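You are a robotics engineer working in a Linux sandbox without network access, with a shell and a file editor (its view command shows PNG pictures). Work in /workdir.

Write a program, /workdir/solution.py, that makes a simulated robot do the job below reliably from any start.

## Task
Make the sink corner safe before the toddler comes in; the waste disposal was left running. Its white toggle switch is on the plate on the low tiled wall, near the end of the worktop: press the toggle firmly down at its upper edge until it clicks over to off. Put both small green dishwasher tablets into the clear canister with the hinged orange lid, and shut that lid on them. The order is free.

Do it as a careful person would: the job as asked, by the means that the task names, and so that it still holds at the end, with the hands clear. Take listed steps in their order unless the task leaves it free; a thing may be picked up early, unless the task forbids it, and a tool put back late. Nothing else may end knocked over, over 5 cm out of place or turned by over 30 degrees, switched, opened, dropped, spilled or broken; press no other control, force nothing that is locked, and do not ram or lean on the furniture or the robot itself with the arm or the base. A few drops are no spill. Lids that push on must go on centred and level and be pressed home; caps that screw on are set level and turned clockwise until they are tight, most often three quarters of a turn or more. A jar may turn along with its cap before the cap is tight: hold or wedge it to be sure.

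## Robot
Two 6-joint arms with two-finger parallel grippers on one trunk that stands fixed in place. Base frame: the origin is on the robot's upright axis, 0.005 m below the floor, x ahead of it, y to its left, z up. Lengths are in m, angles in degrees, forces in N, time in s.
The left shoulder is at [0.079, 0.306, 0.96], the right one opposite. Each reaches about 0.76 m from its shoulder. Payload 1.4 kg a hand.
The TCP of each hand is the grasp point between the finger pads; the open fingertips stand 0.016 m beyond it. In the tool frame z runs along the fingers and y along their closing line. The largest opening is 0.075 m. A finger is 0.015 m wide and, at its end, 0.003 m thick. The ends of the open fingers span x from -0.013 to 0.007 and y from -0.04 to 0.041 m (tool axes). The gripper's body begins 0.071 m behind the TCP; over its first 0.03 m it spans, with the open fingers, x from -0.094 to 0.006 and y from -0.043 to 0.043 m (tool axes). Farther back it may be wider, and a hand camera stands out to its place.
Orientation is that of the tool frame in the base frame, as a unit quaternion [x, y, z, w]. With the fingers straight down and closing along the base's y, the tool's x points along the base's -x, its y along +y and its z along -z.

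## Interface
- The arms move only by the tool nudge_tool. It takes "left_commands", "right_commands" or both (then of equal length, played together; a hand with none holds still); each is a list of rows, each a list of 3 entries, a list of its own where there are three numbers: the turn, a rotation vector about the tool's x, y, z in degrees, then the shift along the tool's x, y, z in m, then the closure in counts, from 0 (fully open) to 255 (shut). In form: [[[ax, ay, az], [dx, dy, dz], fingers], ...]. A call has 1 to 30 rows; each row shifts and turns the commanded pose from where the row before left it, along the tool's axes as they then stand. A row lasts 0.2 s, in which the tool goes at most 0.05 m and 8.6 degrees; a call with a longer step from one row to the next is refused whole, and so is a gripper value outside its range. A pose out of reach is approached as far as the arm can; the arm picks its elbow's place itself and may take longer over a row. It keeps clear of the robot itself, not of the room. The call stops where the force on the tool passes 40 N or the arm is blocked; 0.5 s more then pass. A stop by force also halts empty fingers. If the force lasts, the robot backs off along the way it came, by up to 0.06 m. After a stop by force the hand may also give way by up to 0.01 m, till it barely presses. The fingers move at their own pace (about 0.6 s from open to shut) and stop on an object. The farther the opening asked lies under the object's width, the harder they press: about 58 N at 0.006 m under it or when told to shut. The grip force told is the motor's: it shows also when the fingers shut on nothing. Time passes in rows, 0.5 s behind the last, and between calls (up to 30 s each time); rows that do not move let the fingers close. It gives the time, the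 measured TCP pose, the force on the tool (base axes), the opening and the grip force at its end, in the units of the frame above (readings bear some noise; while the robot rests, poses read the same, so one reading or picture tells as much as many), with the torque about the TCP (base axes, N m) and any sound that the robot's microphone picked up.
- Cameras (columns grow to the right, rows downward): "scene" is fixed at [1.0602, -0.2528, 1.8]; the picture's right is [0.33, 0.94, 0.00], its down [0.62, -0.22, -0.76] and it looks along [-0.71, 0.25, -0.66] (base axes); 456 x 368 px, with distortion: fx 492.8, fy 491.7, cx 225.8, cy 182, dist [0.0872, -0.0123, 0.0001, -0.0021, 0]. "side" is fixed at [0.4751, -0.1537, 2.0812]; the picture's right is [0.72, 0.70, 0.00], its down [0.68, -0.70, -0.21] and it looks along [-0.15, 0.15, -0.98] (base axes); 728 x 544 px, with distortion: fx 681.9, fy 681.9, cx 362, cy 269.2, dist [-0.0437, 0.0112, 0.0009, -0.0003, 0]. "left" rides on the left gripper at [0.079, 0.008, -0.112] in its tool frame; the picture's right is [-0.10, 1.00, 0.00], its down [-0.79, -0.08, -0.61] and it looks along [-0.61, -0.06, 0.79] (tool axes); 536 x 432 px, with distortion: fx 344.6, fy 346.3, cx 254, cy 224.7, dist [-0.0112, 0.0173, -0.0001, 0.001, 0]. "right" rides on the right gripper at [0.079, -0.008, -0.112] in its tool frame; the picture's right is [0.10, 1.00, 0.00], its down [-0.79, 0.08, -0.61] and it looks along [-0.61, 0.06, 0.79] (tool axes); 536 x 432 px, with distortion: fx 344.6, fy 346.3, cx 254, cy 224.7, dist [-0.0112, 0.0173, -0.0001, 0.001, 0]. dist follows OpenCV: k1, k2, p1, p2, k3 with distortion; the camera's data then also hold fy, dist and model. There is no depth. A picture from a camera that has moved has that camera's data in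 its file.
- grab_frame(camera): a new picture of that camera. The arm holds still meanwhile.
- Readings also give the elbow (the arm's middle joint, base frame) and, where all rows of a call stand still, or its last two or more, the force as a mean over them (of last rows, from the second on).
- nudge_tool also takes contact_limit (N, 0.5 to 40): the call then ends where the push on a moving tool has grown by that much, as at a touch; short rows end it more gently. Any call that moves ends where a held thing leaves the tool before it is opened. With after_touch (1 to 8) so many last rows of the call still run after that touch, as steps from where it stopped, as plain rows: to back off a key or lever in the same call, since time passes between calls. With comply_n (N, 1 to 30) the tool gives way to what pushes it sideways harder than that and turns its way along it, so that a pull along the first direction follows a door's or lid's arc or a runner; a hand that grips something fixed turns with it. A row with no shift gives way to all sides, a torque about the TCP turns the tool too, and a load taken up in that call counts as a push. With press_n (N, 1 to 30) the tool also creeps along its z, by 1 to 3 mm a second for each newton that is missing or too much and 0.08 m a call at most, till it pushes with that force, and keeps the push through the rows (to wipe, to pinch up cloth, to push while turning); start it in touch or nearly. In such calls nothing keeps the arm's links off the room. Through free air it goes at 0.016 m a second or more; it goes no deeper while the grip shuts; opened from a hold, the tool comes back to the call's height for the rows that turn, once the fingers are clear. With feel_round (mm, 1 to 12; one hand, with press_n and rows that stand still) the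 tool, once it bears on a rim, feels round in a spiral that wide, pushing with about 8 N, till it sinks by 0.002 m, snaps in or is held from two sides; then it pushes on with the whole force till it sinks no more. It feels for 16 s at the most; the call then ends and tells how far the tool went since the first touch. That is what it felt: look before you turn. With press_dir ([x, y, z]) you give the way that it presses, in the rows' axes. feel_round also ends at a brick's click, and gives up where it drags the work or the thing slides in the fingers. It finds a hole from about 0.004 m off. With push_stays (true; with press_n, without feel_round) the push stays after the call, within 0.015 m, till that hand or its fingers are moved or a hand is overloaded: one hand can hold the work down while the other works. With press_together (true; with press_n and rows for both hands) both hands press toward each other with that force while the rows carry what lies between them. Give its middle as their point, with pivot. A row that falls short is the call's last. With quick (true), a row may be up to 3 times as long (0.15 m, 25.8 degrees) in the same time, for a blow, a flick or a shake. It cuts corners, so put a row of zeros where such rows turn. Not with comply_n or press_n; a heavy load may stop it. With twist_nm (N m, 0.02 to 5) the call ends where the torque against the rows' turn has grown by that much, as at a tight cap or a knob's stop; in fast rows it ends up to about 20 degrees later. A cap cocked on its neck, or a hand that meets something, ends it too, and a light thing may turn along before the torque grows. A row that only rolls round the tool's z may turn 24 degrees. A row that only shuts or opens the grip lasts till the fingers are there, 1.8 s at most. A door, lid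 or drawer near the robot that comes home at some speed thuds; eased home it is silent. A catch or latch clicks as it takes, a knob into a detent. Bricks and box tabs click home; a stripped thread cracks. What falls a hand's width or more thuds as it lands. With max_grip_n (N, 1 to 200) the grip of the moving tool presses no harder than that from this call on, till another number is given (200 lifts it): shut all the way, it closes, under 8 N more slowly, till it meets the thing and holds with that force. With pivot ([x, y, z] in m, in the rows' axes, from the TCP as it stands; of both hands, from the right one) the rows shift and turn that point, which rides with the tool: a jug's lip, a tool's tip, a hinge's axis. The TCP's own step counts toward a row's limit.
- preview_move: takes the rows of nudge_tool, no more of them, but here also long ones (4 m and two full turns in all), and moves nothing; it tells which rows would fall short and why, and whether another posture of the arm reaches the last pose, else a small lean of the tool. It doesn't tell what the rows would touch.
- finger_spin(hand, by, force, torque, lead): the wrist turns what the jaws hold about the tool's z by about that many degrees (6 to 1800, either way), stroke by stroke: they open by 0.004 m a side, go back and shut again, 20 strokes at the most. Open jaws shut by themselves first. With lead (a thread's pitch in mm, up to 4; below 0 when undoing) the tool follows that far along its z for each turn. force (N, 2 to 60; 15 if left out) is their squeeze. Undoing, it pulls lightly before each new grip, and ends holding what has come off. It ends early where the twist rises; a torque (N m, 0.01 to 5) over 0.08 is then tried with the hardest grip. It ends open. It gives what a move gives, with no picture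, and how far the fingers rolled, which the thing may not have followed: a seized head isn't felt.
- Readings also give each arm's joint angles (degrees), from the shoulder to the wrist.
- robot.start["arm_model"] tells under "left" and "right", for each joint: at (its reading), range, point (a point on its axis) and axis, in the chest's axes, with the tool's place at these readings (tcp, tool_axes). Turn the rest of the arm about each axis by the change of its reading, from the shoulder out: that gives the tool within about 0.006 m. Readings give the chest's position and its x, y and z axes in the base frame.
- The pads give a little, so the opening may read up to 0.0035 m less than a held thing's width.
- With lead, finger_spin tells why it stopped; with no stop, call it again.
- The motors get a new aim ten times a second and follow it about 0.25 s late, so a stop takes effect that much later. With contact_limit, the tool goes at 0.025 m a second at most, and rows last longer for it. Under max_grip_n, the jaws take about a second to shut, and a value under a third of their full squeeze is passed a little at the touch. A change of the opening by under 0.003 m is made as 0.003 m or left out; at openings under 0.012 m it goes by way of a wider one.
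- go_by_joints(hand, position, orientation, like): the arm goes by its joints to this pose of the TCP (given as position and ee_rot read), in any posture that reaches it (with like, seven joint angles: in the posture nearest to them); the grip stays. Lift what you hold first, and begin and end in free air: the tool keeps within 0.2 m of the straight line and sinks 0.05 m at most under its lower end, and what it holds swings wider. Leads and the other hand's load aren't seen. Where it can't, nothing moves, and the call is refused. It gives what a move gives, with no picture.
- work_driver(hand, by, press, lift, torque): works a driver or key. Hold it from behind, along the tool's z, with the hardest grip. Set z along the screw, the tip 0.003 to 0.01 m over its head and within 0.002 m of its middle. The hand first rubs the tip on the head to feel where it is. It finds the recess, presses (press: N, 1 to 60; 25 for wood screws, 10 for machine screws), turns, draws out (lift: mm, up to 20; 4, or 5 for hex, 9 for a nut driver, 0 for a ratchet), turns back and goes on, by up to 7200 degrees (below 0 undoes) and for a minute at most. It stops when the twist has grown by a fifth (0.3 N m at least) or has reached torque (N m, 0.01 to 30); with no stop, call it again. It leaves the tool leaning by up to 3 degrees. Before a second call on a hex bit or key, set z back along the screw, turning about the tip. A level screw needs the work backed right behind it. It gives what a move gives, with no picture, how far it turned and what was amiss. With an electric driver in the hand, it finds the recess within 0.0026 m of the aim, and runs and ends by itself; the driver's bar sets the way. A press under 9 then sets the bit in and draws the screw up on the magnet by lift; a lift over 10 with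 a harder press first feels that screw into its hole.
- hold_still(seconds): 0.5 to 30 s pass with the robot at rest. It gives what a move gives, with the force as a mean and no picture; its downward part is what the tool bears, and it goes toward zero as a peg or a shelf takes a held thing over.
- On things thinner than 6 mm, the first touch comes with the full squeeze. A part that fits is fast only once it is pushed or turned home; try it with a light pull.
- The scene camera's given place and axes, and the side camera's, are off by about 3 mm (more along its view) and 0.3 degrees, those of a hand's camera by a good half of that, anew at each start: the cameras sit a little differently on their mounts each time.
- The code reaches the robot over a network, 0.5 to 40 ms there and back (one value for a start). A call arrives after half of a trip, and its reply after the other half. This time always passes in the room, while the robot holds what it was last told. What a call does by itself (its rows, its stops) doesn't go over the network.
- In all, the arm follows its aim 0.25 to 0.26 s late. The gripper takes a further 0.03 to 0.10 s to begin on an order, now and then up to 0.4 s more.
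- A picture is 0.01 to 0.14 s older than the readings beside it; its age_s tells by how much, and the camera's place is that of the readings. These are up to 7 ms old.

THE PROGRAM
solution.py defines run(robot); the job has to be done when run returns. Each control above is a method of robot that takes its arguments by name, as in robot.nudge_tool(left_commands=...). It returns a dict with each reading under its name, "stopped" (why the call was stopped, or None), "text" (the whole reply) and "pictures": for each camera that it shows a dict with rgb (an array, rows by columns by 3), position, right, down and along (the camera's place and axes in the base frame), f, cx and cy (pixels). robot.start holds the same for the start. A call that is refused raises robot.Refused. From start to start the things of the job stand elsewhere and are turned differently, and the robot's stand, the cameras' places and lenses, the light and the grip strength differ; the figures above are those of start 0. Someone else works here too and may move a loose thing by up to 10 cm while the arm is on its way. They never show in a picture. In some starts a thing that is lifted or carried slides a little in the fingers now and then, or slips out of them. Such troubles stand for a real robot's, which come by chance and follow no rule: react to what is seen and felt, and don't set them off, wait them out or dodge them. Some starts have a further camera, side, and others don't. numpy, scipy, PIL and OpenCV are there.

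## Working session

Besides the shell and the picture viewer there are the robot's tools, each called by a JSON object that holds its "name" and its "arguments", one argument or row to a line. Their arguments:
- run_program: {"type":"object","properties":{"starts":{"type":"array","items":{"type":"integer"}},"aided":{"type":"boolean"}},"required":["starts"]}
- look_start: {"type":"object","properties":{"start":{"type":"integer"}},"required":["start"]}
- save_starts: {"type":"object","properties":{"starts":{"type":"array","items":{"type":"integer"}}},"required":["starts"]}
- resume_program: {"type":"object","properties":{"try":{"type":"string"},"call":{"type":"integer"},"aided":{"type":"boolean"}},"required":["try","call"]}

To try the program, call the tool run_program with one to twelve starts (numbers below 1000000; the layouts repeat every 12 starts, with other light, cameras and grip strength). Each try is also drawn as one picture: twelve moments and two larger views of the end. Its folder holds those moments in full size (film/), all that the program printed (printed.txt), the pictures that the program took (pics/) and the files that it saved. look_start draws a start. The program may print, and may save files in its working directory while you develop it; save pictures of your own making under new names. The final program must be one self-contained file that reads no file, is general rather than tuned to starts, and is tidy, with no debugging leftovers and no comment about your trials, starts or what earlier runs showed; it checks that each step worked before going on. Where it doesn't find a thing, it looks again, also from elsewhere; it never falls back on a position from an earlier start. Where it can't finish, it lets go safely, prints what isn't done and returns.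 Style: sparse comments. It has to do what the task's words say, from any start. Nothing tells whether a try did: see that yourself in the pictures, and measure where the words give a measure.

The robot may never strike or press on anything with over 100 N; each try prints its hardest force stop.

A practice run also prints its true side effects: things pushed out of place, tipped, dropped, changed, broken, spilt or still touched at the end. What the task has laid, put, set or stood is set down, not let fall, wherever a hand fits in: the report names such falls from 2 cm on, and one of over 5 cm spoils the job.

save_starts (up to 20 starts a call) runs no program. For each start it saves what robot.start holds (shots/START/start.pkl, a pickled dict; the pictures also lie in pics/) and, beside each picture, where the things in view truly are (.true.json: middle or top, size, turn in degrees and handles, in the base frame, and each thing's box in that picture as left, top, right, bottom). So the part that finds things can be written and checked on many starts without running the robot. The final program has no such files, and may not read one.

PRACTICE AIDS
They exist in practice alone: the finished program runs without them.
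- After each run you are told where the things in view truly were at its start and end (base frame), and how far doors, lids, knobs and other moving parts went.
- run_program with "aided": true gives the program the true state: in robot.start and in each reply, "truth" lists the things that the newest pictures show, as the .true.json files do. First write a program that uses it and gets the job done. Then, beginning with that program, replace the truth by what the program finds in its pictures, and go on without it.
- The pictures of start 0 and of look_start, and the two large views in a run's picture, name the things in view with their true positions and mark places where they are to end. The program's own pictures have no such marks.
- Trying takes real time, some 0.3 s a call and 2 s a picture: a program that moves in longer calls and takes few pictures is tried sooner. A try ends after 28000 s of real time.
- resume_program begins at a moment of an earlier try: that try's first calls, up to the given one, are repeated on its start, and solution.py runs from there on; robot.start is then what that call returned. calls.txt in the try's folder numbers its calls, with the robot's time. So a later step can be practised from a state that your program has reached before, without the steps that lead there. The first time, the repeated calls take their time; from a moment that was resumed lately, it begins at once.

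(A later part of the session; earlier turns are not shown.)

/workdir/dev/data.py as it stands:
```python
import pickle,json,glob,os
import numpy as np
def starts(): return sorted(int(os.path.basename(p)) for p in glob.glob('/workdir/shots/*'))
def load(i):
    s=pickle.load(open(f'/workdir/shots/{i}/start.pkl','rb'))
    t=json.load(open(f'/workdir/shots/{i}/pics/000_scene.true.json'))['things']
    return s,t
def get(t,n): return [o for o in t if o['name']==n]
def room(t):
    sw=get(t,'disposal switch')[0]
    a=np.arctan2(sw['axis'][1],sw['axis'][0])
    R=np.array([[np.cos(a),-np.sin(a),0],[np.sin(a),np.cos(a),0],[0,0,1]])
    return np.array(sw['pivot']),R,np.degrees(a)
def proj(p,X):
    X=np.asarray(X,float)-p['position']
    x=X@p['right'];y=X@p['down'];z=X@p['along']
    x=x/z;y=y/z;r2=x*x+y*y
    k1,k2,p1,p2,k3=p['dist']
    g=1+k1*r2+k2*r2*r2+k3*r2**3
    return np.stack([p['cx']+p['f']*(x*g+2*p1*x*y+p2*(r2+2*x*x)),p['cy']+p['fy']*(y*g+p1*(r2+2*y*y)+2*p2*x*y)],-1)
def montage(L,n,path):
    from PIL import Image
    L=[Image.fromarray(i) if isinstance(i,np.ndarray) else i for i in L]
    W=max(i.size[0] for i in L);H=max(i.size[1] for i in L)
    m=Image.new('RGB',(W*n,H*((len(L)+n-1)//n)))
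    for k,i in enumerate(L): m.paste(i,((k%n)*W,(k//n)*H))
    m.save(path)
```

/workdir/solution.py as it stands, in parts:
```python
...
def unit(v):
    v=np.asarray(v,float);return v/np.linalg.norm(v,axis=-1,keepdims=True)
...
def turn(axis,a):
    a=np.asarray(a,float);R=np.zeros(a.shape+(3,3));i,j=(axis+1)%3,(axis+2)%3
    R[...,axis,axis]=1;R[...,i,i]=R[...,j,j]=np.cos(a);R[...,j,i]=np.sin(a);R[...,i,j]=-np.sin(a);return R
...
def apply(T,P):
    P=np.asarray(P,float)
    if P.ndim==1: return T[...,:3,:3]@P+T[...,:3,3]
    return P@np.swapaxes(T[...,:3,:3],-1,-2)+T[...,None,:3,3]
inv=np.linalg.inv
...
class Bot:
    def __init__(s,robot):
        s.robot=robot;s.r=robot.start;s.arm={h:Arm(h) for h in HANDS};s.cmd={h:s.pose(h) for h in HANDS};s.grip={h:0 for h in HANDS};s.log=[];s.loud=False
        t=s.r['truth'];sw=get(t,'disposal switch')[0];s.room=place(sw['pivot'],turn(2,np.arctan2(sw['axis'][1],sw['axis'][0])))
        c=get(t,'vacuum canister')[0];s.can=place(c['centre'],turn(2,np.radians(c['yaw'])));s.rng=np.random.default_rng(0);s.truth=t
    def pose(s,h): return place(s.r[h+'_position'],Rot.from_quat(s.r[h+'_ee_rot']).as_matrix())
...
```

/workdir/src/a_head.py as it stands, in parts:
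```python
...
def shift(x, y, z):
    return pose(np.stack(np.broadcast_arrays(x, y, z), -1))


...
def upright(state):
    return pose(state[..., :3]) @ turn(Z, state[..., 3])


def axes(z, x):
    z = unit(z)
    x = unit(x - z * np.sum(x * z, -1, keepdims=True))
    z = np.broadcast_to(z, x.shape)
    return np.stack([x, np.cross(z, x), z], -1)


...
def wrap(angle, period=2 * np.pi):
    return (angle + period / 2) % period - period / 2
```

View /workdir/pics/z.png

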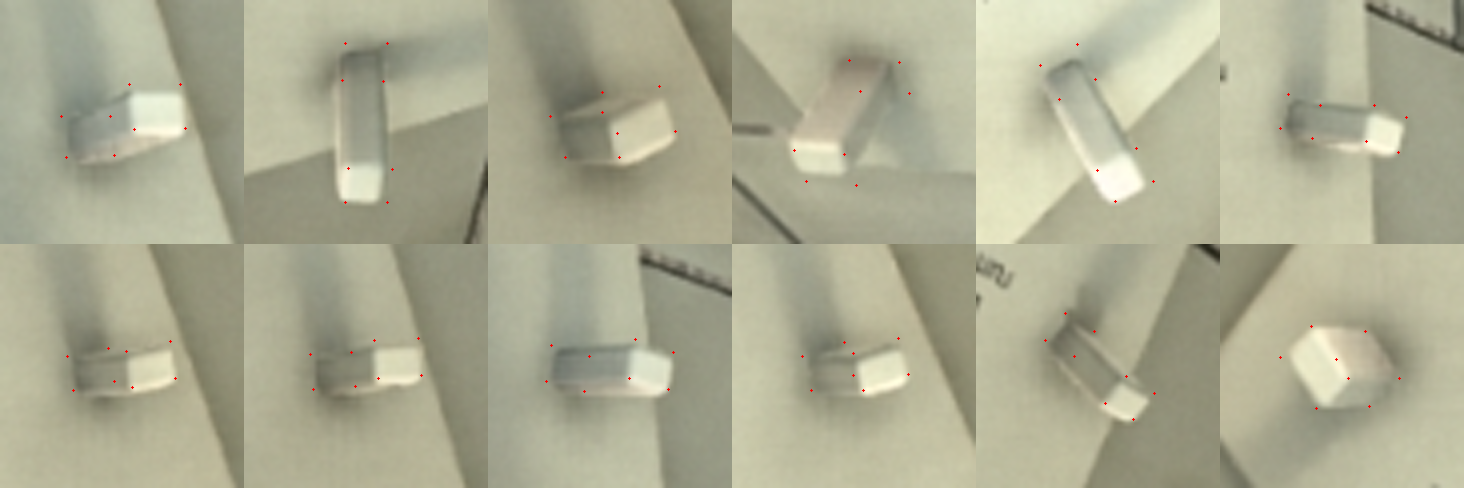

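```bash
cd /workdir; cat > src/b_shapes.py <<'E'


# ---------------------------------------------------------------- shapes
# Room frame: origin in the toggle's pivot, x along the wall away from the worktop's end, y out of the wall.

TOP, END, FRONT = -0.116, -0.165, 0.546
FURNITURE = np.array([
    [END, -0.01, -1.1, 2.0, FRONT, TOP],           # worktop
    [-0.153, -0.125, -1.1, 2.0, -0.006, 0.1],      # low wall
    [-0.076, -0.01, -0.039, 0.024, 0.0, 0.039],    # switch plate
    [END, -0.6, 0.076, 2.0, 0.011, 0.108],         # raised top
    [-0.16, -0.6, 0.1, 0.01, -0.02, 0.55],         # shelf riser
    [0.0, -0.6, 0.1, 0.35, -0.14, 0.4],            # cups and kettle
    [0.255, 0.0, TOP, 1.0, 0.26, 0.15],            # dish rack
    [0.37, 0.25, TOP, 1.0, 0.39, 0.15],            # bottles
    [0.17, 0.06, TOP, 0.24, 0.135, -0.055],        # bottle nipple
    [0.155, 0.245, TOP, 0.22, 0.315, -0.07],       # pacifier
    [-0.15, 0.2, TOP, 0.23, 0.41, -0.112],         # mat
    [-0.14, 0.5, -0.4, 0.5, 0.565, -0.2],          # dishwasher controls
    [-0.13, 0.5, -0.38, 0.5, 0.62, -0.27],         # dishwasher handle
    [-2.0, -0.7, -1.1, -0.53, -0.17, 1.0],         # pantry
    [-2.0, -1.0, -1.1, 2.0, -0.54, 1.0],           # wall
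])


def room_edges():
    """Rows of: point, tangent, way to the brighter side (none for a dark joint), surface normal."""
    tiles, dark = -0.0064, 0 * X
    tops = [((END, 0, TOP), (END, FRONT, TOP), X, Z), ((END, FRONT, TOP), (0.7, FRONT, TOP), -Y, Z),
            ((END, -0.4, 0.107), (END, 0.01, 0.107), X, Z), ((END, 0.01, 0.107), (0.4, 0.01, 0.107), Z - Y, Y)]
    wall = [((-0.0755, -0.001, -0.0385), (0.0235, -0.001, -0.0385), Z, Y),
            ((-0.0755, tiles, 0.0385), (0.0235, tiles, 0.0385), -Z, Y),
            ((-0.0755, -0.001, -0.0385), (-0.0755, -0.001, 0.0385), X, Y),
            ((0.0235, -0.001, -0.0385), (0.0235, -0.001, 0.0385), -X, Y),
            ((-0.1513, tiles, -0.11), (-0.1513, tiles, 0.07), X, Y),
            ((0.145, tiles, -0.035), (0.145, tiles, 0.035), dark, Y)]
    wall += [((a, tiles, z), (b, tiles, z), dark, Y)
             for z in (-0.037, 0.0387) for a, b in ((-0.15, -0.085), (0.03, 0.25))]
    wall += [((x, tiles, a), (x, tiles, b), dark, Y)
             for x in (-0.0827, 0.0693, 0.221) for a, b in ((-0.112, -0.042), (0.042, 0.07))]
    rows = []
    for lines, pitch in ((tops, 0.016), (wall, 0.009)):
        for a, b, bright, normal in lines:
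            span = np.subtract(b, a)
            points = np.linspace(a, b, 2 * int(norm(span) / pitch) + 1)[1::2]
            rows += [np.r_[p, unit(span), bright, normal] for p in points]
    return np.array(rows)


ROOM_EDGES = room_edges()


class Prism:
    """An upright block with rounded corners."""

    def __init__(self, middle, half, corner, heights, coloured=False, hinged=False, pitch=0.009):
        self.middle, self.half, self.corner, self.heights = middle, half, corner, heights
        self.coloured, self.hinged = coloured, hinged
        arc = np.linspace(0.01, 0.99, 5) if corner else [0.5]
        angles = np.concatenate([(k + np.array(arc)) * np.pi / 2 for k in range(4)])
        rays = np.c_[np.cos(angles), np.sin(angles), 0 * angles]
        ring = np.r_[middle, 0] + np.sign(rays) * (np.r_[half, 0] - corner) + corner * rays
        following = np.roll(ring, -1, 0)
        outward = unit(np.cross(following - ring, Z))
        self.normals = np.r_[outward, [-Z, Z]]
        self.offsets = np.r_[np.sum(outward * ring, 1), -heights[0], heights[1]]
        lines = [(a + z * Z, b + z * Z) for z in heights for a, b in zip(ring, following) if norm(b - a) > 0.0015]
        lines += [(a + heights[0] * Z, a + heights[1] * Z) for a in ring]
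        self.edges = np.array([np.r_[p, unit(b - a)] for a, b in lines
                               for p in np.linspace(a, b, 2 * max(1, round(norm(b - a) / pitch)) + 1)[1::2]])

    def distance(self, x, y, z):
        dx = np.abs(x - self.middle[0]) - (self.half[0] - self.corner)
        dy = np.abs(y - self.middle[1]) - (self.half[1] - self.corner)
        return beyond(beyond(dx, dy) - self.corner, np.maximum(self.heights[0] - z, z - self.heights[1]))

    def hit(self, origin, rays):
        """How far along each ray the block begins."""
        slope = rays @ self.normals.T + 1e-15
        t = (self.offsets - self.normals @ origin) / slope
        enter, leave = np.where(slope < 0, t, 0).max(-1), np.where(slope > 0, t, np.inf).min(-1)
        return np.where(enter < leave, enter, np.inf)


def beyond(*gaps):
    """Signed distance to a box, from the signed distances along its axes."""
    return np.sqrt(sum(np.maximum(g, 0) ** 2 for g in gaps)) + np.minimum(np.maximum.reduce(gaps), 0)


# Canister frame: origin in the middle of the rim, hinge on the +y side. Hinged parts are given from the hinge.
HINGE, DEPTH, FLOOR, WIDE_OPEN = 0.066, 0.088, -0.084, 100 * DEG
BOWL = Prism((0, 0), (0.0625, 0.065), 0.025, (-DEPTH, 0))
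HOLLOW = Prism((0, 0), (0.058, 0.0605), 0.024, (FLOOR, 1))
LID = [
    Prism((0, -0.068), (0.0645, 0.0645), 0.028, (0.0005, 0.012), True, True),
    Prism((0, -0.068), (0.0615, 0.0615), 0.026, (0.012, 0.016), True, True),
    Prism((0, -0.138), (0.022, 0.011), 0, (0.003, 0.009), True, True),         # tab
    Prism((0, 0), (0.03, 0.0035), 0, (-0.0035, 0.0035), True, True),           # hinge
    Prism((0, 0.0665), (0.03, 0.0015), 0, (-0.018, 0), True),                  # hinge plate
    Prism((0, -0.056), (0.02, 0.02), 0.02, (0.08, 0.091), True, True),         # pump knob
    Prism((0, -0.056), (0.007, 0.007), 0.007, (0.045, 0.08), False, True),     # pump rod
    Prism((0, -0.056), (0.022, 0.022), 0.022, (0.016, 0.045), False, True),    # pump body
    Prism((0.036, -0.099), (0.009, 0.009), 0.009, (0.016, 0.022), False, True),    # release button
    Prism((-0.036, -0.099), (0.005, 0.005), 0.005, (0.016, 0.028), False, True),   # indicator peg
]

THICK = 0.015
TABLET = [Prism((0, 0), (0.0177, 0.0127), 0, (0, THICK / 2), True, pitch=0.004),
          Prism((0, 0), (0.0177, 0.0127), 0, (-THICK / 2, 0), pitch=0.004)]
TABLET_HALF = np.array([0.018, 0.013, THICK / 2])
TABLET_RESTS = [pose(), turn(X, np.pi), turn(X, np.pi / 2), turn(Y, np.pi / 2)]


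def lid_pose(angle):
    return shift(0, HINGE, 0) @ turn(-X, angle)
E
cat > src/c_arm.py <<'E'


# ---------------------------------------------------------------- arms

OPEN = 0.075
TIP = np.array([0.0, 0, 0.013])
WRIST = np.array([-0.044, 0, -0.1663])
SHOULDER, UPPER, FORE, CRANK, NECK = 0.02, 0.264, 0.245, 0.06, 0.074


def beads(first, last, count):
    return np.linspace(first, last, count)


LINK_BALLS = [beads((0, 0, 0.09, 0.045), (0, 0, UPPER, 0.055), 4),
              beads((-CRANK, 0, 0.03, 0.05), (-CRANK, 0, FORE, 0.04), 6),
              beads((-0.04, 0, 0.025, 0.035), (-0.065, 0, NECK, 0.042), 2)]
PALM_BALLS = np.concatenate([
    beads((-0.044, 0, -0.175, 0.04), (-0.044, 0, -0.1, 0.032), 4), [(-0.072, 0, -0.1, 0.025)],
    *[beads((x, -0.034, -0.075, 0.014), (x, 0.034, -0.075, 0.014), 4) for x in (-0.005, -0.044, -0.083)],
    beads((0, 0, -0.123, 0.012), (0.068, 0, -0.123, 0.013), 5), [(0.089, 0, -0.123, 0.021)]])
FINGER_BALLS = np.array([
    (0.003, 0.0015, 0.0135, 0.003), (-0.005, 0.0015, 0.0135, 0.003), (0.0025, 0.002, 0.006, 0.004),
    (-0.013, 0.002, 0.005, 0.004), (0.002, 0.003, -0.003, 0.005), (-0.02, 0.003, -0.004, 0.005),
    (0.001, 0.005, -0.013, 0.006), (-0.028, 0.004, -0.013, 0.006), (0, 0.008, -0.024, 0.008),
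    (-0.019, 0.006, -0.022, 0.008), (-0.037, 0.005, -0.024, 0.008), (-0.001, 0.011, -0.038, 0.01),
    (-0.025, 0.01, -0.039, 0.01), (-0.048, 0.008, -0.038, 0.01), (-0.002, 0.015, -0.055, 0.012),
    (-0.03, 0.014, -0.056, 0.012), (-0.06, 0.014, -0.055, 0.012), (-0.084, 0.014, -0.063, 0.013)])
FINGER_CORNERS = np.array([
    (0.005, 0, 0.017), (-0.007, 0, 0.017), (0.005, 0.004, 0.017), (0.007, 0, -0.075), (0.007, 0.024, -0.058),
    (0.007, 0.024, -0.075), (-0.075, 0, -0.056), (-0.094, 0, -0.075), (-0.094, 0.024, -0.075)])


class Arm:
    """Joint values are: base yaw, three pitches, wrist yaw, roll."""

    def __init__(self, name, start):
        model = start["arm_model"][name]
        self.name = name
        self.sign = np.sign(model["axis"][0][2])
        self.base = np.array(start["chest position"]) + [*model["point"][0][:2], model["point"][1][2]]
        self.low, self.high = np.sort([self.joints(ends) for ends in np.transpose(model["range"])], 0)
        self.low[2] = np.arctan2(CRANK, FORE) + 2 * DEG
        self.update(start)
        self.mount = inv(self.read_pose) @ camera_pose(start["pictures"][name])
        self.command = self.read_pose
        self.opening = OPEN

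    def joints(self, angles):
        a = np.array(angles, float)
        return np.array([self.sign * a[0], a[1], a[3], a[4], self.sign * (a[5] - 90), self.sign * a[6]]) * DEG

    def update(self, reply):
        self.read = self.joints(reply[self.name + "_joint angles"])
        rotation = Rotation.from_quat(reply[self.name + "_ee_rot"]).as_matrix()
        self.read_pose = pose(reply[self.name + "_position"], rotation)
        self.width = reply[self.name + "_width"]

    def links(self, q):
        upper = pose(self.base) @ turn(Z, q[..., 0]) @ shift(SHOULDER, 0, 0) @ turn(Y, q[..., 1])
        fore = upper @ shift(0, 0, UPPER) @ turn(Y, q[..., 2])
        neck = fore @ shift(-CRANK, 0, FORE) @ turn(Y, q[..., 3])
        return upper, fore, neck, neck @ shift(0, 0, NECK) @ turn(X, q[..., 4]) @ turn(Z, q[..., 5]) @ pose(-WRIST)

    def forward(self, q):
        return self.links(q)[3]

    def inverse(self, T):
        """Joint values for a pose; out of reach, the elbow's value falls below its range."""
        wrist = apply(T, WRIST) - self.base
        yaw = np.arctan2(wrist[..., 1], wrist[..., 0])
        R = turn(-Z, yaw) @ T
        pitch = np.arctan2(R[..., 0, 2], R[..., 2, 2])
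        out = np.hypot(wrist[..., 0], wrist[..., 1]) - SHOULDER - NECK * np.sin(pitch)
        up = wrist[..., 2] - NECK * np.cos(pitch)
        fore = np.hypot(CRANK, FORE)
        cosine = (out ** 2 + up ** 2 - UPPER ** 2 - fore ** 2) / (2 * UPPER * fore)
        bend = np.arccos(np.clip(cosine, -1, 1))
        shoulder = np.arctan2(out, up) - np.arctan2(fore * np.sin(bend), UPPER + fore * np.cos(bend))
        elbow = bend + np.arctan2(CRANK, FORE)
        return np.stack([yaw, shoulder, elbow - np.maximum(cosine - 1, 0), wrap(pitch - shoulder - elbow),
                         np.arcsin(np.clip(-R[..., 1, 2], -1, 1)), np.arctan2(R[..., 1, 0], R[..., 1, 1])], -1)

    def balls(self, q, width):
        """Centres and radii of balls that cover the arm; the fingers' come last."""
        finger = FINGER_BALLS + [0, width / 2, 0, 0]
        groups = LINK_BALLS + [np.r_[PALM_BALLS, finger, finger * [1, -1, 1, 1]]]
        centres = [apply(T, group[:, :3]) for T, group in zip(self.links(q), groups)]
        return np.concatenate(centres, -2), np.concatenate(groups)[:, 3]


def camera_pose(picture):
    return pose(picture["position"], axes(picture["along"], np.array(picture["right"])))
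E
cat > src/d_vision.py <<'E'


# ---------------------------------------------------------------- pictures

class View:
    """An undistorted picture, with the arms' readings at its time."""

    def __init__(self, name, picture, arms):
        self.name, self.arm = name, arms.get(name)
        self.postures = [(arm, arm.read.copy(), arm.width) for arm in arms.values()]
        self.focal = np.array([picture["f"], picture.get("fy", picture["f"])])
        self.centre = np.array([picture["cx"], picture["cy"]])
        lens = np.r_[np.c_[np.diag(self.focal), self.centre], [Z]], np.array(picture.get("dist", [0] * 5), float)
        rgb = np.ascontiguousarray(picture["rgb"])
        self.rgb = cv2.undistort(rgb, *lens).astype(np.float32)
        self.pose = camera_pose(picture)
        valid = cv2.undistort(np.full(rgb.shape[:2], 255, np.uint8), *lens)
        if self.arm:
            self.read = self.arm.read.copy()
            self.mount = inv(self.arm.forward(self.read)) @ self.pose
            finger = FINGER_CORNERS + [0, self.arm.width / 2, 0]
            rail = [(0.003, y, z) for y in (-0.045, 0.045) for z in (-0.062, -0.1)]
            for part in (finger, finger * [1, -1, 1], rail):
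                corners = self.pixels(apply(inv(self.arm.mount), part))
                cv2.fillConvexPoly(valid, cv2.convexHull(corners.astype(np.int32)), 0)
        self.valid = (cv2.erode(valid, np.ones((9, 9), np.uint8), borderValue=0) > 250).astype(np.float32)
        self.fields = {}

    def pixels(self, points):
        return np.clip(points[..., :2] / np.maximum(points[..., 2:], 1e-3) * self.focal + self.centre, -9999, 9999)

    def channel(self, colour):
        red, green, blue = np.moveaxis(self.rgb, 2, 0)
        if colour == "orange":
            return (red - green) / 12
        if colour == "green":
            return (green - 0.7 * red - 0.3 * blue) / 5
        return np.log((red + green + blue) / 3 + 25) / 0.012

    def edge(self, colour, blur, pixels, normals, joint):
        """Strength of the expected edge or dark line at the pixels, and of any such thing there."""
        if (colour, blur) not in self.fields:
            dy, dx = np.gradient(cv2.GaussianBlur(self.channel(colour), (0, 0), blur) * blur)
            dxy, dxx = np.gradient(1.5 * blur * dx)
            dyy = np.gradient(1.5 * blur * dy, axis=0)
            self.fields[colour, blur] = [np.dstack(d) * self.valid[..., None] for d in ((dx, dy), (dxx, dxy, dyy))]
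        slopes, bends = self.fields[colour, blur]
        nx, ny = normals[..., 0], normals[..., 1]
        dx, dy = np.moveaxis(sample(slopes, pixels), -1, 0)
        wanted, whole = dx * nx + dy * ny, np.sqrt(dx * dx + dy * dy)
        if joint.any():
            dxx, dxy, dyy = np.moveaxis(sample(bends, pixels), -1, 0)
            wanted = np.where(joint, dxx * nx * nx + 2 * dxy * nx * ny + dyy * ny * ny, wanted)
            whole = np.where(joint, np.sqrt(dxx * dxx + 2 * dxy * dxy + dyy * dyy), whole)
        return wanted, whole


def sample(image, pixels):
    grid = pixels.astype(np.float32).reshape(-1, pixels.shape[-2], 2)
    return cv2.remap(image, grid, None, cv2.INTER_LINEAR).reshape(pixels.shape[:-1] + image.shape[2:])


class Thing:
    """Something whose outline can be fitted: the room, the canister or a tablet."""

    def __init__(self, name, colour, parts=(), rest=pose()):
        self.name, self.colour, self.parts, self.rest = name, colour, parts, rest


ROOM = Thing("room", "grey")
CANISTER = Thing("canister", "orange", LID)


class Outline:
    """The edges of a thing that one view should show in a given state of the world."""

    def __init__(self, world, thing, view, state):
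        self.world, self.thing, self.view = world, thing, view
        frames = world.frames(thing, state)
        eye = at(world.camera(view, state))
        eyes = [apply(inv(T), eye) for T in frames]
        if thing is ROOM:
            rows, hinged = ROOM_EDGES, np.zeros(len(ROOM_EDGES), bool)
            weight = np.clip(4 * np.sum(unit(eyes[0] - rows[:, :3]) * rows[:, 9:], 1), 0, 1)
        else:
            rows, hinged = self.colour_borders(frames, eye, eyes)
            weight = np.ones(len(rows))
        self.rows, self.hinged, self.weight = rows, hinged, weight
        self.joint = ~rows[:, 6:9].any(1)
        self.side = np.ones(len(rows))
        if len(rows):
            pixels, normals = self.trace(state)
            inward = self.project(state, rows[:, :3] + 1e-3 * rows[:, 6:9])[0] - pixels
            self.side = np.where(np.sum(inward * normals, 1) < 0, -1, 1)

    def colour_borders(self, frames, eye, eyes):
        parts = self.thing.parts
        rows = np.concatenate([part.edges for part in parts])
        hinged = np.concatenate([[part.hinged] * len(part.edges) for part in parts])
        T = np.array(frames)[hinged.astype(int)]
        rays = rows[:, :3] - np.array(eyes)[hinged.astype(int)]
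        across = unit(np.cross(rays, rows[:, 3:]))
        rays = np.einsum("nij,snj->sni", T[:, :3, :3], np.array([rays + 5e-5 * across, rays - 5e-5 * across]))
        depth = np.array([p.hit(eyes[p.hinged], rays @ frames[p.hinged][:3, :3]) for p in parts])
        coloured = np.array([p.coloured for p in parts])[depth.argmin(0)] & np.isfinite(depth.min(0))
        border = coloured[0] != coloured[1]
        return np.c_[rows, np.where(coloured[0, :, None], across, -across)][border], hinged[border]

    def project(self, states, *point_sets):
        to_camera = inv(self.world.camera(self.view, states))
        frames = [to_camera @ T for T in self.world.frames(self.thing, states)]
        return [self.view.pixels(self.carry(frames, points)) for points in point_sets or [self.rows[:, :3]]]

    def carry(self, frames, points):
        moved = apply(frames[0], points)
        if self.hinged.any():
            moved[..., self.hinged, :] = apply(frames[1], points[self.hinged])
        return moved

    def trace(self, states):
        pixels, ahead = self.project(states, self.rows[:, :3], self.rows[:, :3] + 1e-3 * self.rows[:, 3:6])
        return pixels, unit(ahead - pixels)[..., ::-1] * [1, -1] * self.side[:, None]

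    def hide(self, state):
        """Drops what lies outside the picture or behind an arm or the lid."""
        if len(self.rows):
            points = self.carry(self.world.frames(self.thing, state), self.rows[:, :3])
            shown = sample(self.view.valid, self.project(state)[0]) > 0.9
            self.weight = self.weight * (shown & self.world.in_sight(self.view, points, self.thing))
        return self

    def score(self, states, blur):
        wanted, whole = self.view.edge(self.thing.colour, blur, *self.trace(states), self.joint)
        return (wanted / (whole + 1) * np.abs(wanted) / (whole + 1e-6)) @ self.weight

    def match(self, state, reach):
        """For each point the nearby edge in the picture, its normal, and how good it is."""
        pixels, normals = self.trace(state)
        steps = np.linspace(-2.5, 2.5, 31) * reach
        wanted, whole = self.view.edge(self.thing.colour, 1, pixels + steps[:, None, None] * normals,
                                       normals, self.joint)
        peak = (wanted >= np.roll(wanted, 1, 0)) & (wanted > np.roll(wanted, -1, 0)) & (wanted > 0)
        peak[[0, -1]] = False
        merit = peak * (wanted / (whole + 1)) ** 2 * np.exp(-0.5 * (steps[:, None] / reach) ** 2)
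        best, each = merit.argmax(0), np.arange(len(pixels))
        before, top, after = (wanted[best + k, each] for k in (-1, 0, 1))
        between = np.clip(0.5 * (after - before) / np.maximum(2 * top - before - after, 1e-9), -0.5, 0.5)
        offset = steps[best] + (steps[1] - steps[0]) * between
        return pixels + offset[:, None] * normals, normals, merit[best, each] * self.weight


class Fit:
    """The state that best explains a thing's edges in some views, given a prior."""

    def __init__(self, world, thing, views, state, mean, cov, reaches=(4, 3, 2, 1.5, 1.5)):
        used = world.involved(thing, views)
        prior = inv(cov[np.ix_(used, used)])
        nudges = np.r_[np.zeros((1, len(state))), 1e-5 * np.eye(len(state))[used]]
        state = state.copy()
        for reach in reaches:
            info, pull = prior.copy(), prior @ (mean - state)[used]
            self.matched, self.expected = np.zeros(len(views)), np.zeros(len(views))
            for k, view in enumerate(views):
                outline = Outline(world, thing, view, state).hide(state)
                if outline.weight.any():
                    found, normals, merit = outline.match(state, reach)
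                    miss = np.sum((outline.project(state + nudges)[0] - found) * normals, -1)
                    slope = (miss[1:] - miss[0]) / 1e-5
                    weighted = slope * merit / (1.3 * reach) ** 2
                    info, pull = info + weighted @ slope.T, pull - weighted @ miss[0]
                    self.matched[k], self.expected[k] = merit.sum(), outline.weight.sum()
            state[used] += np.linalg.solve(info, pull)
        change = (state - mean)[used]
        gain = cov[:, used] @ prior
        self.state = mean + gain @ change
        self.cov = cov - gain @ (cov[np.ix_(used, used)] - inv(info)) @ gain.T
        self.cov = (self.cov + self.cov.T) / 2
        self.surprise = change @ prior @ change
        self.support = self.matched.sum()
        self.share = self.support / max(self.expected.sum(), 1)
        self.merit = self.support - 0.2 * self.expected.sum() - 0.1 * self.surprise
E
cat > src/e_world.py <<'E'


# ---------------------------------------------------------------- what is known

PLAY = np.array([0.2, 0.25, 0.3, 0.4, 0.4, 0.4]) * DEG
TABLET_NAMES = ("tablet 1", "tablet 2")


class World:
    """A joint Gaussian estimate of the room, the loose things, and the cameras' and joints' errors."""

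    def __init__(self, arms):
        self.arms = arms
        spreads = {"room": [1, 1, 0.008, 1], "canister": [1] * 7, "trial": [1] * 4}
        spreads.update({name: [1] * 4 for name in TABLET_NAMES})
        wobble = np.array([0.002, 0.002, 0.004, 0.004, 0.004, 0.004])
        spreads.update({"scene mount": wobble, "side mount": wobble})
        for name in arms:
            spreads.update({name + " offset": np.array([1.2, 2, 2, 2.5, 2, 2]) * DEG,
                            name + " play": PLAY, name + " mount": 0.5 * wobble})
        ends = np.cumsum([len(s) for s in spreads.values()])
        self.slots = {name: np.arange(end - len(s), end) for (name, s), end in zip(spreads.items(), ends)}
        self.state = np.zeros(ends[-1])
        self.cov = np.diag(np.concatenate(list(spreads.values())) ** 2)
        self.canister_seen = False
        self.tablets = []

    def __getitem__(self, name):
        return self.state[self.slots[name]]

    def involved(self, thing, views):
        names = {"room", thing.name}
        names |= {name for name in self.slots for view in views if name.startswith(view.name)}
        return np.sort(np.concatenate([self.slots[name] for name in names]))

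    def accept(self, fit):
        self.state, self.cov = fit.state, fit.cov

    def afresh(self, name, value, spread):
        """Mean and covariance with one entry forgotten."""
        mean, cov, slot = self.state.copy(), self.cov.copy(), self.slots[name]
        mean[slot] = value
        cov[slot, :] = cov[:, slot] = 0
        cov[slot, slot] = np.square(spread)
        return mean, cov

    def arm_moved(self, arm, angle):
        slot, keep = self.slots[arm.name + " play"], np.exp(-angle / 0.6)
        self.state[slot] *= keep
        self.cov[slot, :] *= keep
        self.cov[:, slot] *= keep
        self.cov[slot, slot] += (1 - keep ** 2) * PLAY ** 2

    def joint_error(self, arm, states=None):
        states = self.state if states is None else states
        return states[..., self.slots[arm.name + " offset"]] + states[..., self.slots[arm.name + " play"]]

    def posture(self, arm):
        return arm.read + self.joint_error(arm)

    def tool(self, arm):
        return arm.forward(self.posture(arm)) @ inv(arm.forward(arm.read)) @ arm.read_pose

    def camera(self, view, states):
        wobble = states[..., self.slots[view.name + " mount"]]
        T = view.arm.forward(view.read + self.joint_error(view.arm, states)) @ view.mount if view.arm else view.pose
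        return T @ pose(wobble[..., :3]) @ turn(wobble[..., 3:])

    def frames(self, thing, states):
        T, own = upright(states[..., self.slots["room"]]), states[..., self.slots[thing.name]]
        if thing is ROOM:
            return [T]
        if thing is CANISTER:
            T = T @ upright(own) @ turn(own[..., 4:7] * [1, 1, 0])
            return [T, T @ lid_pose(own[..., 6])]
        return [T @ upright(own) @ thing.rest]

    def where(self, thing):
        return self.frames(thing, self.state)[0]

    @property
    def lid_angle(self):
        return self["canister"][6]

    def in_sight(self, view, points, thing):
        eye = at(self.camera(view, self.state))
        rays = points - eye
        free = np.ones(len(points), bool)
        for arm, read, width in view.postures:
            if arm is not view.arm:
                centres, radii = arm.balls(read + self.joint_error(arm), width)
                t = np.clip((centres - eye) @ rays.T / np.sum(rays * rays, 1), 0, 1)
                free &= (norm(eye + t[..., None] * rays - centres[:, None], axis=2) > radii[:, None]).all(0)
        if self.canister_seen and thing is not CANISTER:
            lid = self.frames(CANISTER, self.state)[1]
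            for part in LID:
                if part.hinged:
                    free &= part.hit(apply(inv(lid), eye), rays @ lid[:3, :3]) > 1
        return free

    def draw(self, mean, cov, count):
        values, vectors = np.linalg.eigh(cov)
        return mean + RNG.normal(size=(count, len(mean))) @ (vectors * np.sqrt(np.maximum(values, 0))).T

    def rate(self, thing, views, centre, states, blur):
        total = np.zeros(len(states))
        for view in views:
            outline = Outline(self, thing, view, centre)
            if len(outline.rows):
                total += np.concatenate([outline.score(states[k:k + 1000], blur) for k in range(0, len(states), 1000)])
        return total

    def search(self, thing, views, groups, jitter, mean, cov, keep=4):
        """Rates groups of similar guesses against the views, and fits from the most promising."""
        leaders = []
        for group in groups:
            rating = self.rate(thing, views, group.mean(0), group, 3)
            leaders.append((rating.max(), group[rating.argmax()]))
        leaders.sort(key=lambda leader: -leader[0])
        refined = []
        for _, best in leaders[:3 * keep]:
            for blur, scale in ((3, 1), (2, 0.15)):
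                group = np.r_[[best], self.draw(best, scale * jitter, 200)]
                rating = self.rate(thing, views, best, group, blur)
                best = group[rating.argmax()]
            refined.append((rating.max(), best))
        refined.sort(key=lambda leader: -leader[0])
        return max((Fit(self, thing, views, best, mean, cov) for _, best in refined[:keep]), key=lambda f: f.merit)

    def guesses(self, name, mean, low, high, count):
        """States with one entry drawn evenly from a range, and the jitter that suits them."""
        states = self.draw(mean, 0.3 * self.cov, count)
        states[:, self.slots[name]] = RNG.uniform(low, high, (count, len(low)))
        return states

    def jitter(self, name, spread):
        return 0.2 * self.afresh(name, 0, np.array(spread) / np.sqrt(0.2))[1]

    def find_room(self, views):
        """Searches all that lies before the robot for the corner of the worktop."""
        mean, cov = self.afresh("room", [0.6, -0.2, 1.031, 0.5], [1, 1, 0.007, 1])
        groups = [self.guesses("room", mean, [0.3, -0.85, 1.031, yaw], [1.05, 0.55, 1.031, yaw + 4 * DEG], 3000)
                  for yaw in np.arange(-36, 112, 4) * DEG]
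        fit = self.search(ROOM, views, groups, self.jitter("room", [0.012, 0.012, 0.003, 0.03]), mean, cov)
        return self.believe(fit, 30, 0.25)

    def see_room(self, views):
        """Finds the errors of the views' cameras and arms from the room's edges."""
        groups = [self.draw(self.state, scale * self.cov, 400) for scale in np.linspace(0.2, 2.5, 12)]
        return self.believe(self.search(ROOM, views, groups, 0.1 * self.cov, self.state, self.cov), 25, 0.3)

    def believe(self, fit, support, share):
        self.last = fit
        good = fit.support >= support and fit.share >= share and fit.surprise < 45
        if good:
            self.accept(fit)
        return good

    def find_canister(self, views, angles=(WIDE_OPEN,)):
        """Searches the whole worktop for the lid."""
        rim = TOP + DEPTH + 0.004
        mean, cov = self.afresh("canister", [0, 0.3, rim, 0, 0, 0, np.mean(angles)],
                                [1, 1, 0.002, 9, 0.02, 0.02, 0.01 + np.ptp(angles)])
        groups = []
        for angle in angles:
            for yaw in np.arange(0, 360, 15) * DEG:
                group = self.guesses("canister", mean, [END, 0.05, rim, yaw, 0, 0, angle],
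                                     [0.3, FRONT, rim, yaw + 15 * DEG, 0, 0, angle], 2500)
                middle = apply(self.frames(CANISTER, group)[1], [0, -0.068, 0.008])
                tint = sum(sample(view.channel("orange"), view.pixels(apply(inv(self.camera(view, mean)), middle)))
                           for view in views)
                groups.append(group[np.argsort(-tint)[:400]])
        fit = self.search(CANISTER, views, groups, self.jitter("canister", [0.007, 0.007, 0, 0.1, 0, 0, 0.1 * np.ptp(angles)]),
                          mean, cov)
        found = self.believe(fit, 12, 0.25)
        self.canister_seen |= found
        return found
E
cat > dev/build.py <<'E'
import glob,sys
src=''.join(open(f).read() for f in sorted(glob.glob('/workdir/src/*.py')))
open('/workdir/dev/sol.py','w').write(src)
if len(sys.argv)>1:
    extra=''.join(open('/workdir/dev/'+f).read() for f in sys.argv[1:] if f!='final')
    open('/workdir/solution.py','w').write(src+extra)
E
cat > dev/t_start.py <<'E'
from sol import *
import data,time,sys
np.set_printoptions(precision=1,suppress=True,linewidth=200)
def one(a):
    i,cams=a
    s,t=data.load(i);o,R,yaw=data.room(t)
    arms={h:Arm(h,s) for h in('left','right')};w=World(arms);V=[View(c,s['pictures'][c],arms) for c in cams]
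    t0=time.time();ok=w.find_room(V);f=w.last;w.accept(f);t1=time.time()
    e=np.r_[(w['room'][:3]-o)*1e3,w['room'][3]/DEG-yaw]
    ok2=w.find_canister(V);g=w.last;w.accept(g);c=data.get(t,'vacuum canister')[0];T=w.where(CANISTER)
    e2=np.r_[(apply(T,[0,0,-.044])-c['centre'])*1e3,wrap(np.arctan2(T[1,0],T[0,0])-c['yaw']*DEG)/DEG]
    if not(ok and ok2) or norm(e[:3])>22 or abs(e[3])>1.5 or norm(e2[:3])>22 or abs(e2[3])>8: print(i,cams,ok,e,'%.0f %.2f'%(f.support,f.share),ok2,e2,'%.0f %.2f'%(g.support,g.share),flush=True)
    return np.r_[e,f.support,100*f.share,f.surprise,e2,g.support,100*g.share,g.surprise,t1-t0,time.time()-t1]
if __name__=='__main__':
    from multiprocessing import Pool
    r=np.array(Pool(2).map(one,[(i,sys.argv[1].split(',')) for i in data.starts()[:int(sys.argv[2])]]))
    print(np.array([r.min(0),np.median(r,0),r.std(0),r.max(0)]))
E
cd dev; export OMP_NUM_THREADS=1 OPENBLAS_NUM_THREADS=1; python3 build.py; time python3 t_start.py scene 80
```

```text
0 ['scene'] True [-10.    6.3  -4.5  -0.5] 53 0.68 False [-11.8   4.5  -6.   -1. ] 16 0.25
11 ['scene'] True [ 1.6  1.   3.1 -0.2] 115 0.42 False [2.6 0.4 2.2 0.1] 12 0.19
1 ['scene'] True [ 2.5 -7.2 -3.8 -0.4] 121 0.52 False [-2.4 -5.3 -5.2  0.1] 31 0.25
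13 ['scene'] True [ -4.8 -10.3   2.2   0.2] 98 0.36 False [ -9.4 -13.5  -0.4  -0.4] 25 0.20
3 ['scene'] True [2.2 1.8 1.5 0.4] 143 0.52 False [-1.1 -1.5 -0.3 -0.3] 24 0.23
4 ['scene'] True [2.2 8.3 5.2 0.1] 112 0.46 False [1.1 5.4 2.1 0.2] 27 0.22
16 ['scene'] True [ -0.6  -0.5 -10.   -0.1] 62 0.75 False [ 1.  -3.1 -9.9  0.1] 28 0.24
6 ['scene'] True [ 1.3 -0.4 -0.4 -0.2] 170 0.64 False [ 3.6 -1.9 -2.1 -0.8] 21 0.25
7 ['scene'] True [-1.2 15.   3.4  0.1] 168 0.63 False [-7.   9.3  2.5  1. ] 14 0.17
8 ['scene'] True [0.1 9.2 7.3 0.2] 155 0.59 False [-3.3  1.7  5.1  0.8] 19 0.15
9 ['scene'] True [ 6.5 22.7 -9.3  0.1] 87 0.77 False [13.4 21.4 -9.6 -3.2] 13 0.20
20 ['scene'] True [1.1 4.6 5.8 0.1] 160 0.63 False [ 0.8  3.7  4.2 -0.2] 26 0.23
30 ['scene'] True [2.9 1.5 3.  0.3] 128 0.59 False [ 0.5 -2.3  1.1 -0.3] 18 0.25
31 ['scene'] True [5.7 4.1 0.5 0.2] 178 0.64 False [-0.5 -0.9 -1.3  1.2] 20 0.24
33 ['scene'] True [-0.7  0.6 -2.6 -0.1] 151 0.54 False [ 1.6 -4.9 -3.5  0.9] 21 0.18
34 ['scene'] True [-2.6 14.  10.8  0.1] 172 0.63 False [-3.5  5.7  9.6  1.2] 14 0.23
27 ['scene'] True [ 7.9 -0.7  2.   0.4] 173 0.65 False [ 6.6 -2.6 -0.1  1.6] 29 0.24
37 ['scene'] True [ 1.9  0.6 -3.1  0. ] 145 0.58 False [-4.2 -0.3 -5.7  0.2] 26 0.22
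29 ['scene'] True [-1.3 -1.3 -2.6 -0. ] 64 0.57 False [-2.  -6.  -3.4  0.6] 15 0.24
40 ['scene'] True [193.4 166.4  11.   22. ] 75 0.26 True [-5.9 -5.9  8.8 -2. ] 16 0.26
41 ['scene'] True [-1.9  1.   3.4 -0.5] 136 0.60 False [ 1.8 -5.4  2.3 -0.1] 24 0.23
51 ['scene'] True [-2.6 -5.3  0.   0.3] 166 0.64 False [-2.8 -9.3 -1.9  0.2] 31 0.24
42 ['scene'] True [-4.8 -6.7 -5.4 -0.3] 69 0.52 False [-7.3 -4.3 -7.   0.2] 18 0.24
43 ['scene'] True [-1.9  3.6 10.9  0.1] 176 0.64 False [-6.2 -0.2  9.   1.1] 18 0.21
54 ['scene'] True [ 1.5  1.1  7.4 -0.2] 156 0.56 False [ 0.8 -0.8  4.5 -0.8] 14 0.23
44 ['scene'] True [6.6 5.9 5.1 0.2] 160 0.59 False [3.8 0.5 2.9 0.3] 22 0.19
45 ['scene'] True [-21.1   2.6 -13.1  -0.5] 79 0.46 False [-13.5  -4.4 -13.6  -0.4] 18 0.17
56 ['scene'] True [ 1.7 -3.   2.  -0. ] 167 0.65 False [ 0.1 -4.1  1.  -0.2] 29 0.24
48 ['scene'] True [-2.2  0.9  0.3 -0.3] 178 0.63 False [-0.3 -3.8 -1.6 -0.1] 27 0.24
49 ['scene'] True [-2.3 -2.3 -0.2  0.2] 170 0.65 False [-9.  -2.8 -3.   0.2] 22 0.21
500000 ['scene'] True [2.  4.2 1.3 0.2] 170 0.67 False [-2.5  0.3  0.2  0. ] 22 0.20
500001 ['scene'] True [-1.3  5.9 -0.6 -0. ] 89 0.38 False [ 0.7  1.  -1.   0.7] 29 0.23
500011 ['scene'] True [-7.1  8.2  0.4 -0.2] 79 0.52 False [-6.   8.5 -1.5 -0.7] 20 0.19
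500002 ['scene'] True [ 2.2  3.4 -2.4  0.3] 168 0.63 False [ 3.8 -1.3 -4.4 -1.6] 15 0.24
999903 ['scene'] True [ 4.1  7.6 -0.7  0.4] 163 0.62 False [ 0.7  5.  -2.7  0.1] 22 0.19
500006 ['scene'] True [ 5.2  9.9  3.8 -0.1] 152 0.57 False [ 5.   2.4  2.9 -0.1] 22 0.21
999904 ['scene'] True [-6.1 -1.7 -6.9 -0.4] 68 0.56 False [-3.  -3.2 -8.6 -0.2] 23 0.19
500007 ['scene'] True [-2.5 -1.6  0.5  0.2] 164 0.67 False [-3.3 -4.2 -0.1 -0.6] 31 0.24
999905 ['scene'] True [-1.6 -2.   1.8  0. ] 158 0.58 False [ -3.5 -10.2   1.1  -0.7] 20 0.23
500008 ['scene'] True [-1.   6.  -1.8  2.7] 90 0.39 True [ 6.5  5.7 -3.7  1.2] 18 0.29
[[-21.1 -10.3 -13.1  -0.7  53.1  25.6   0.1 -14.7 -13.5 -13.6  -3.2  12.1  15.1   0.    5.3   0.6]
 [ -0.6   2.9   1.    0.1 156.8  60.8   1.   -0.6  -1.3  -0.3   0.1  21.6  25.5   0.2   6.2   0.6]
 [ 22.2  19.    5.    2.5  39.8   9.2   1.2   5.4   5.7   4.8   0.9   6.9   3.9   0.2   0.3   0. ]
 [193.4 166.4  11.   22.  190.4  76.5   5.1  15.3  21.4   9.7   2.2  42.4  33.1   0.9   6.9   0.8]]
real	4m34.266s
user	7m59.792s
sys	0m52.139s
```

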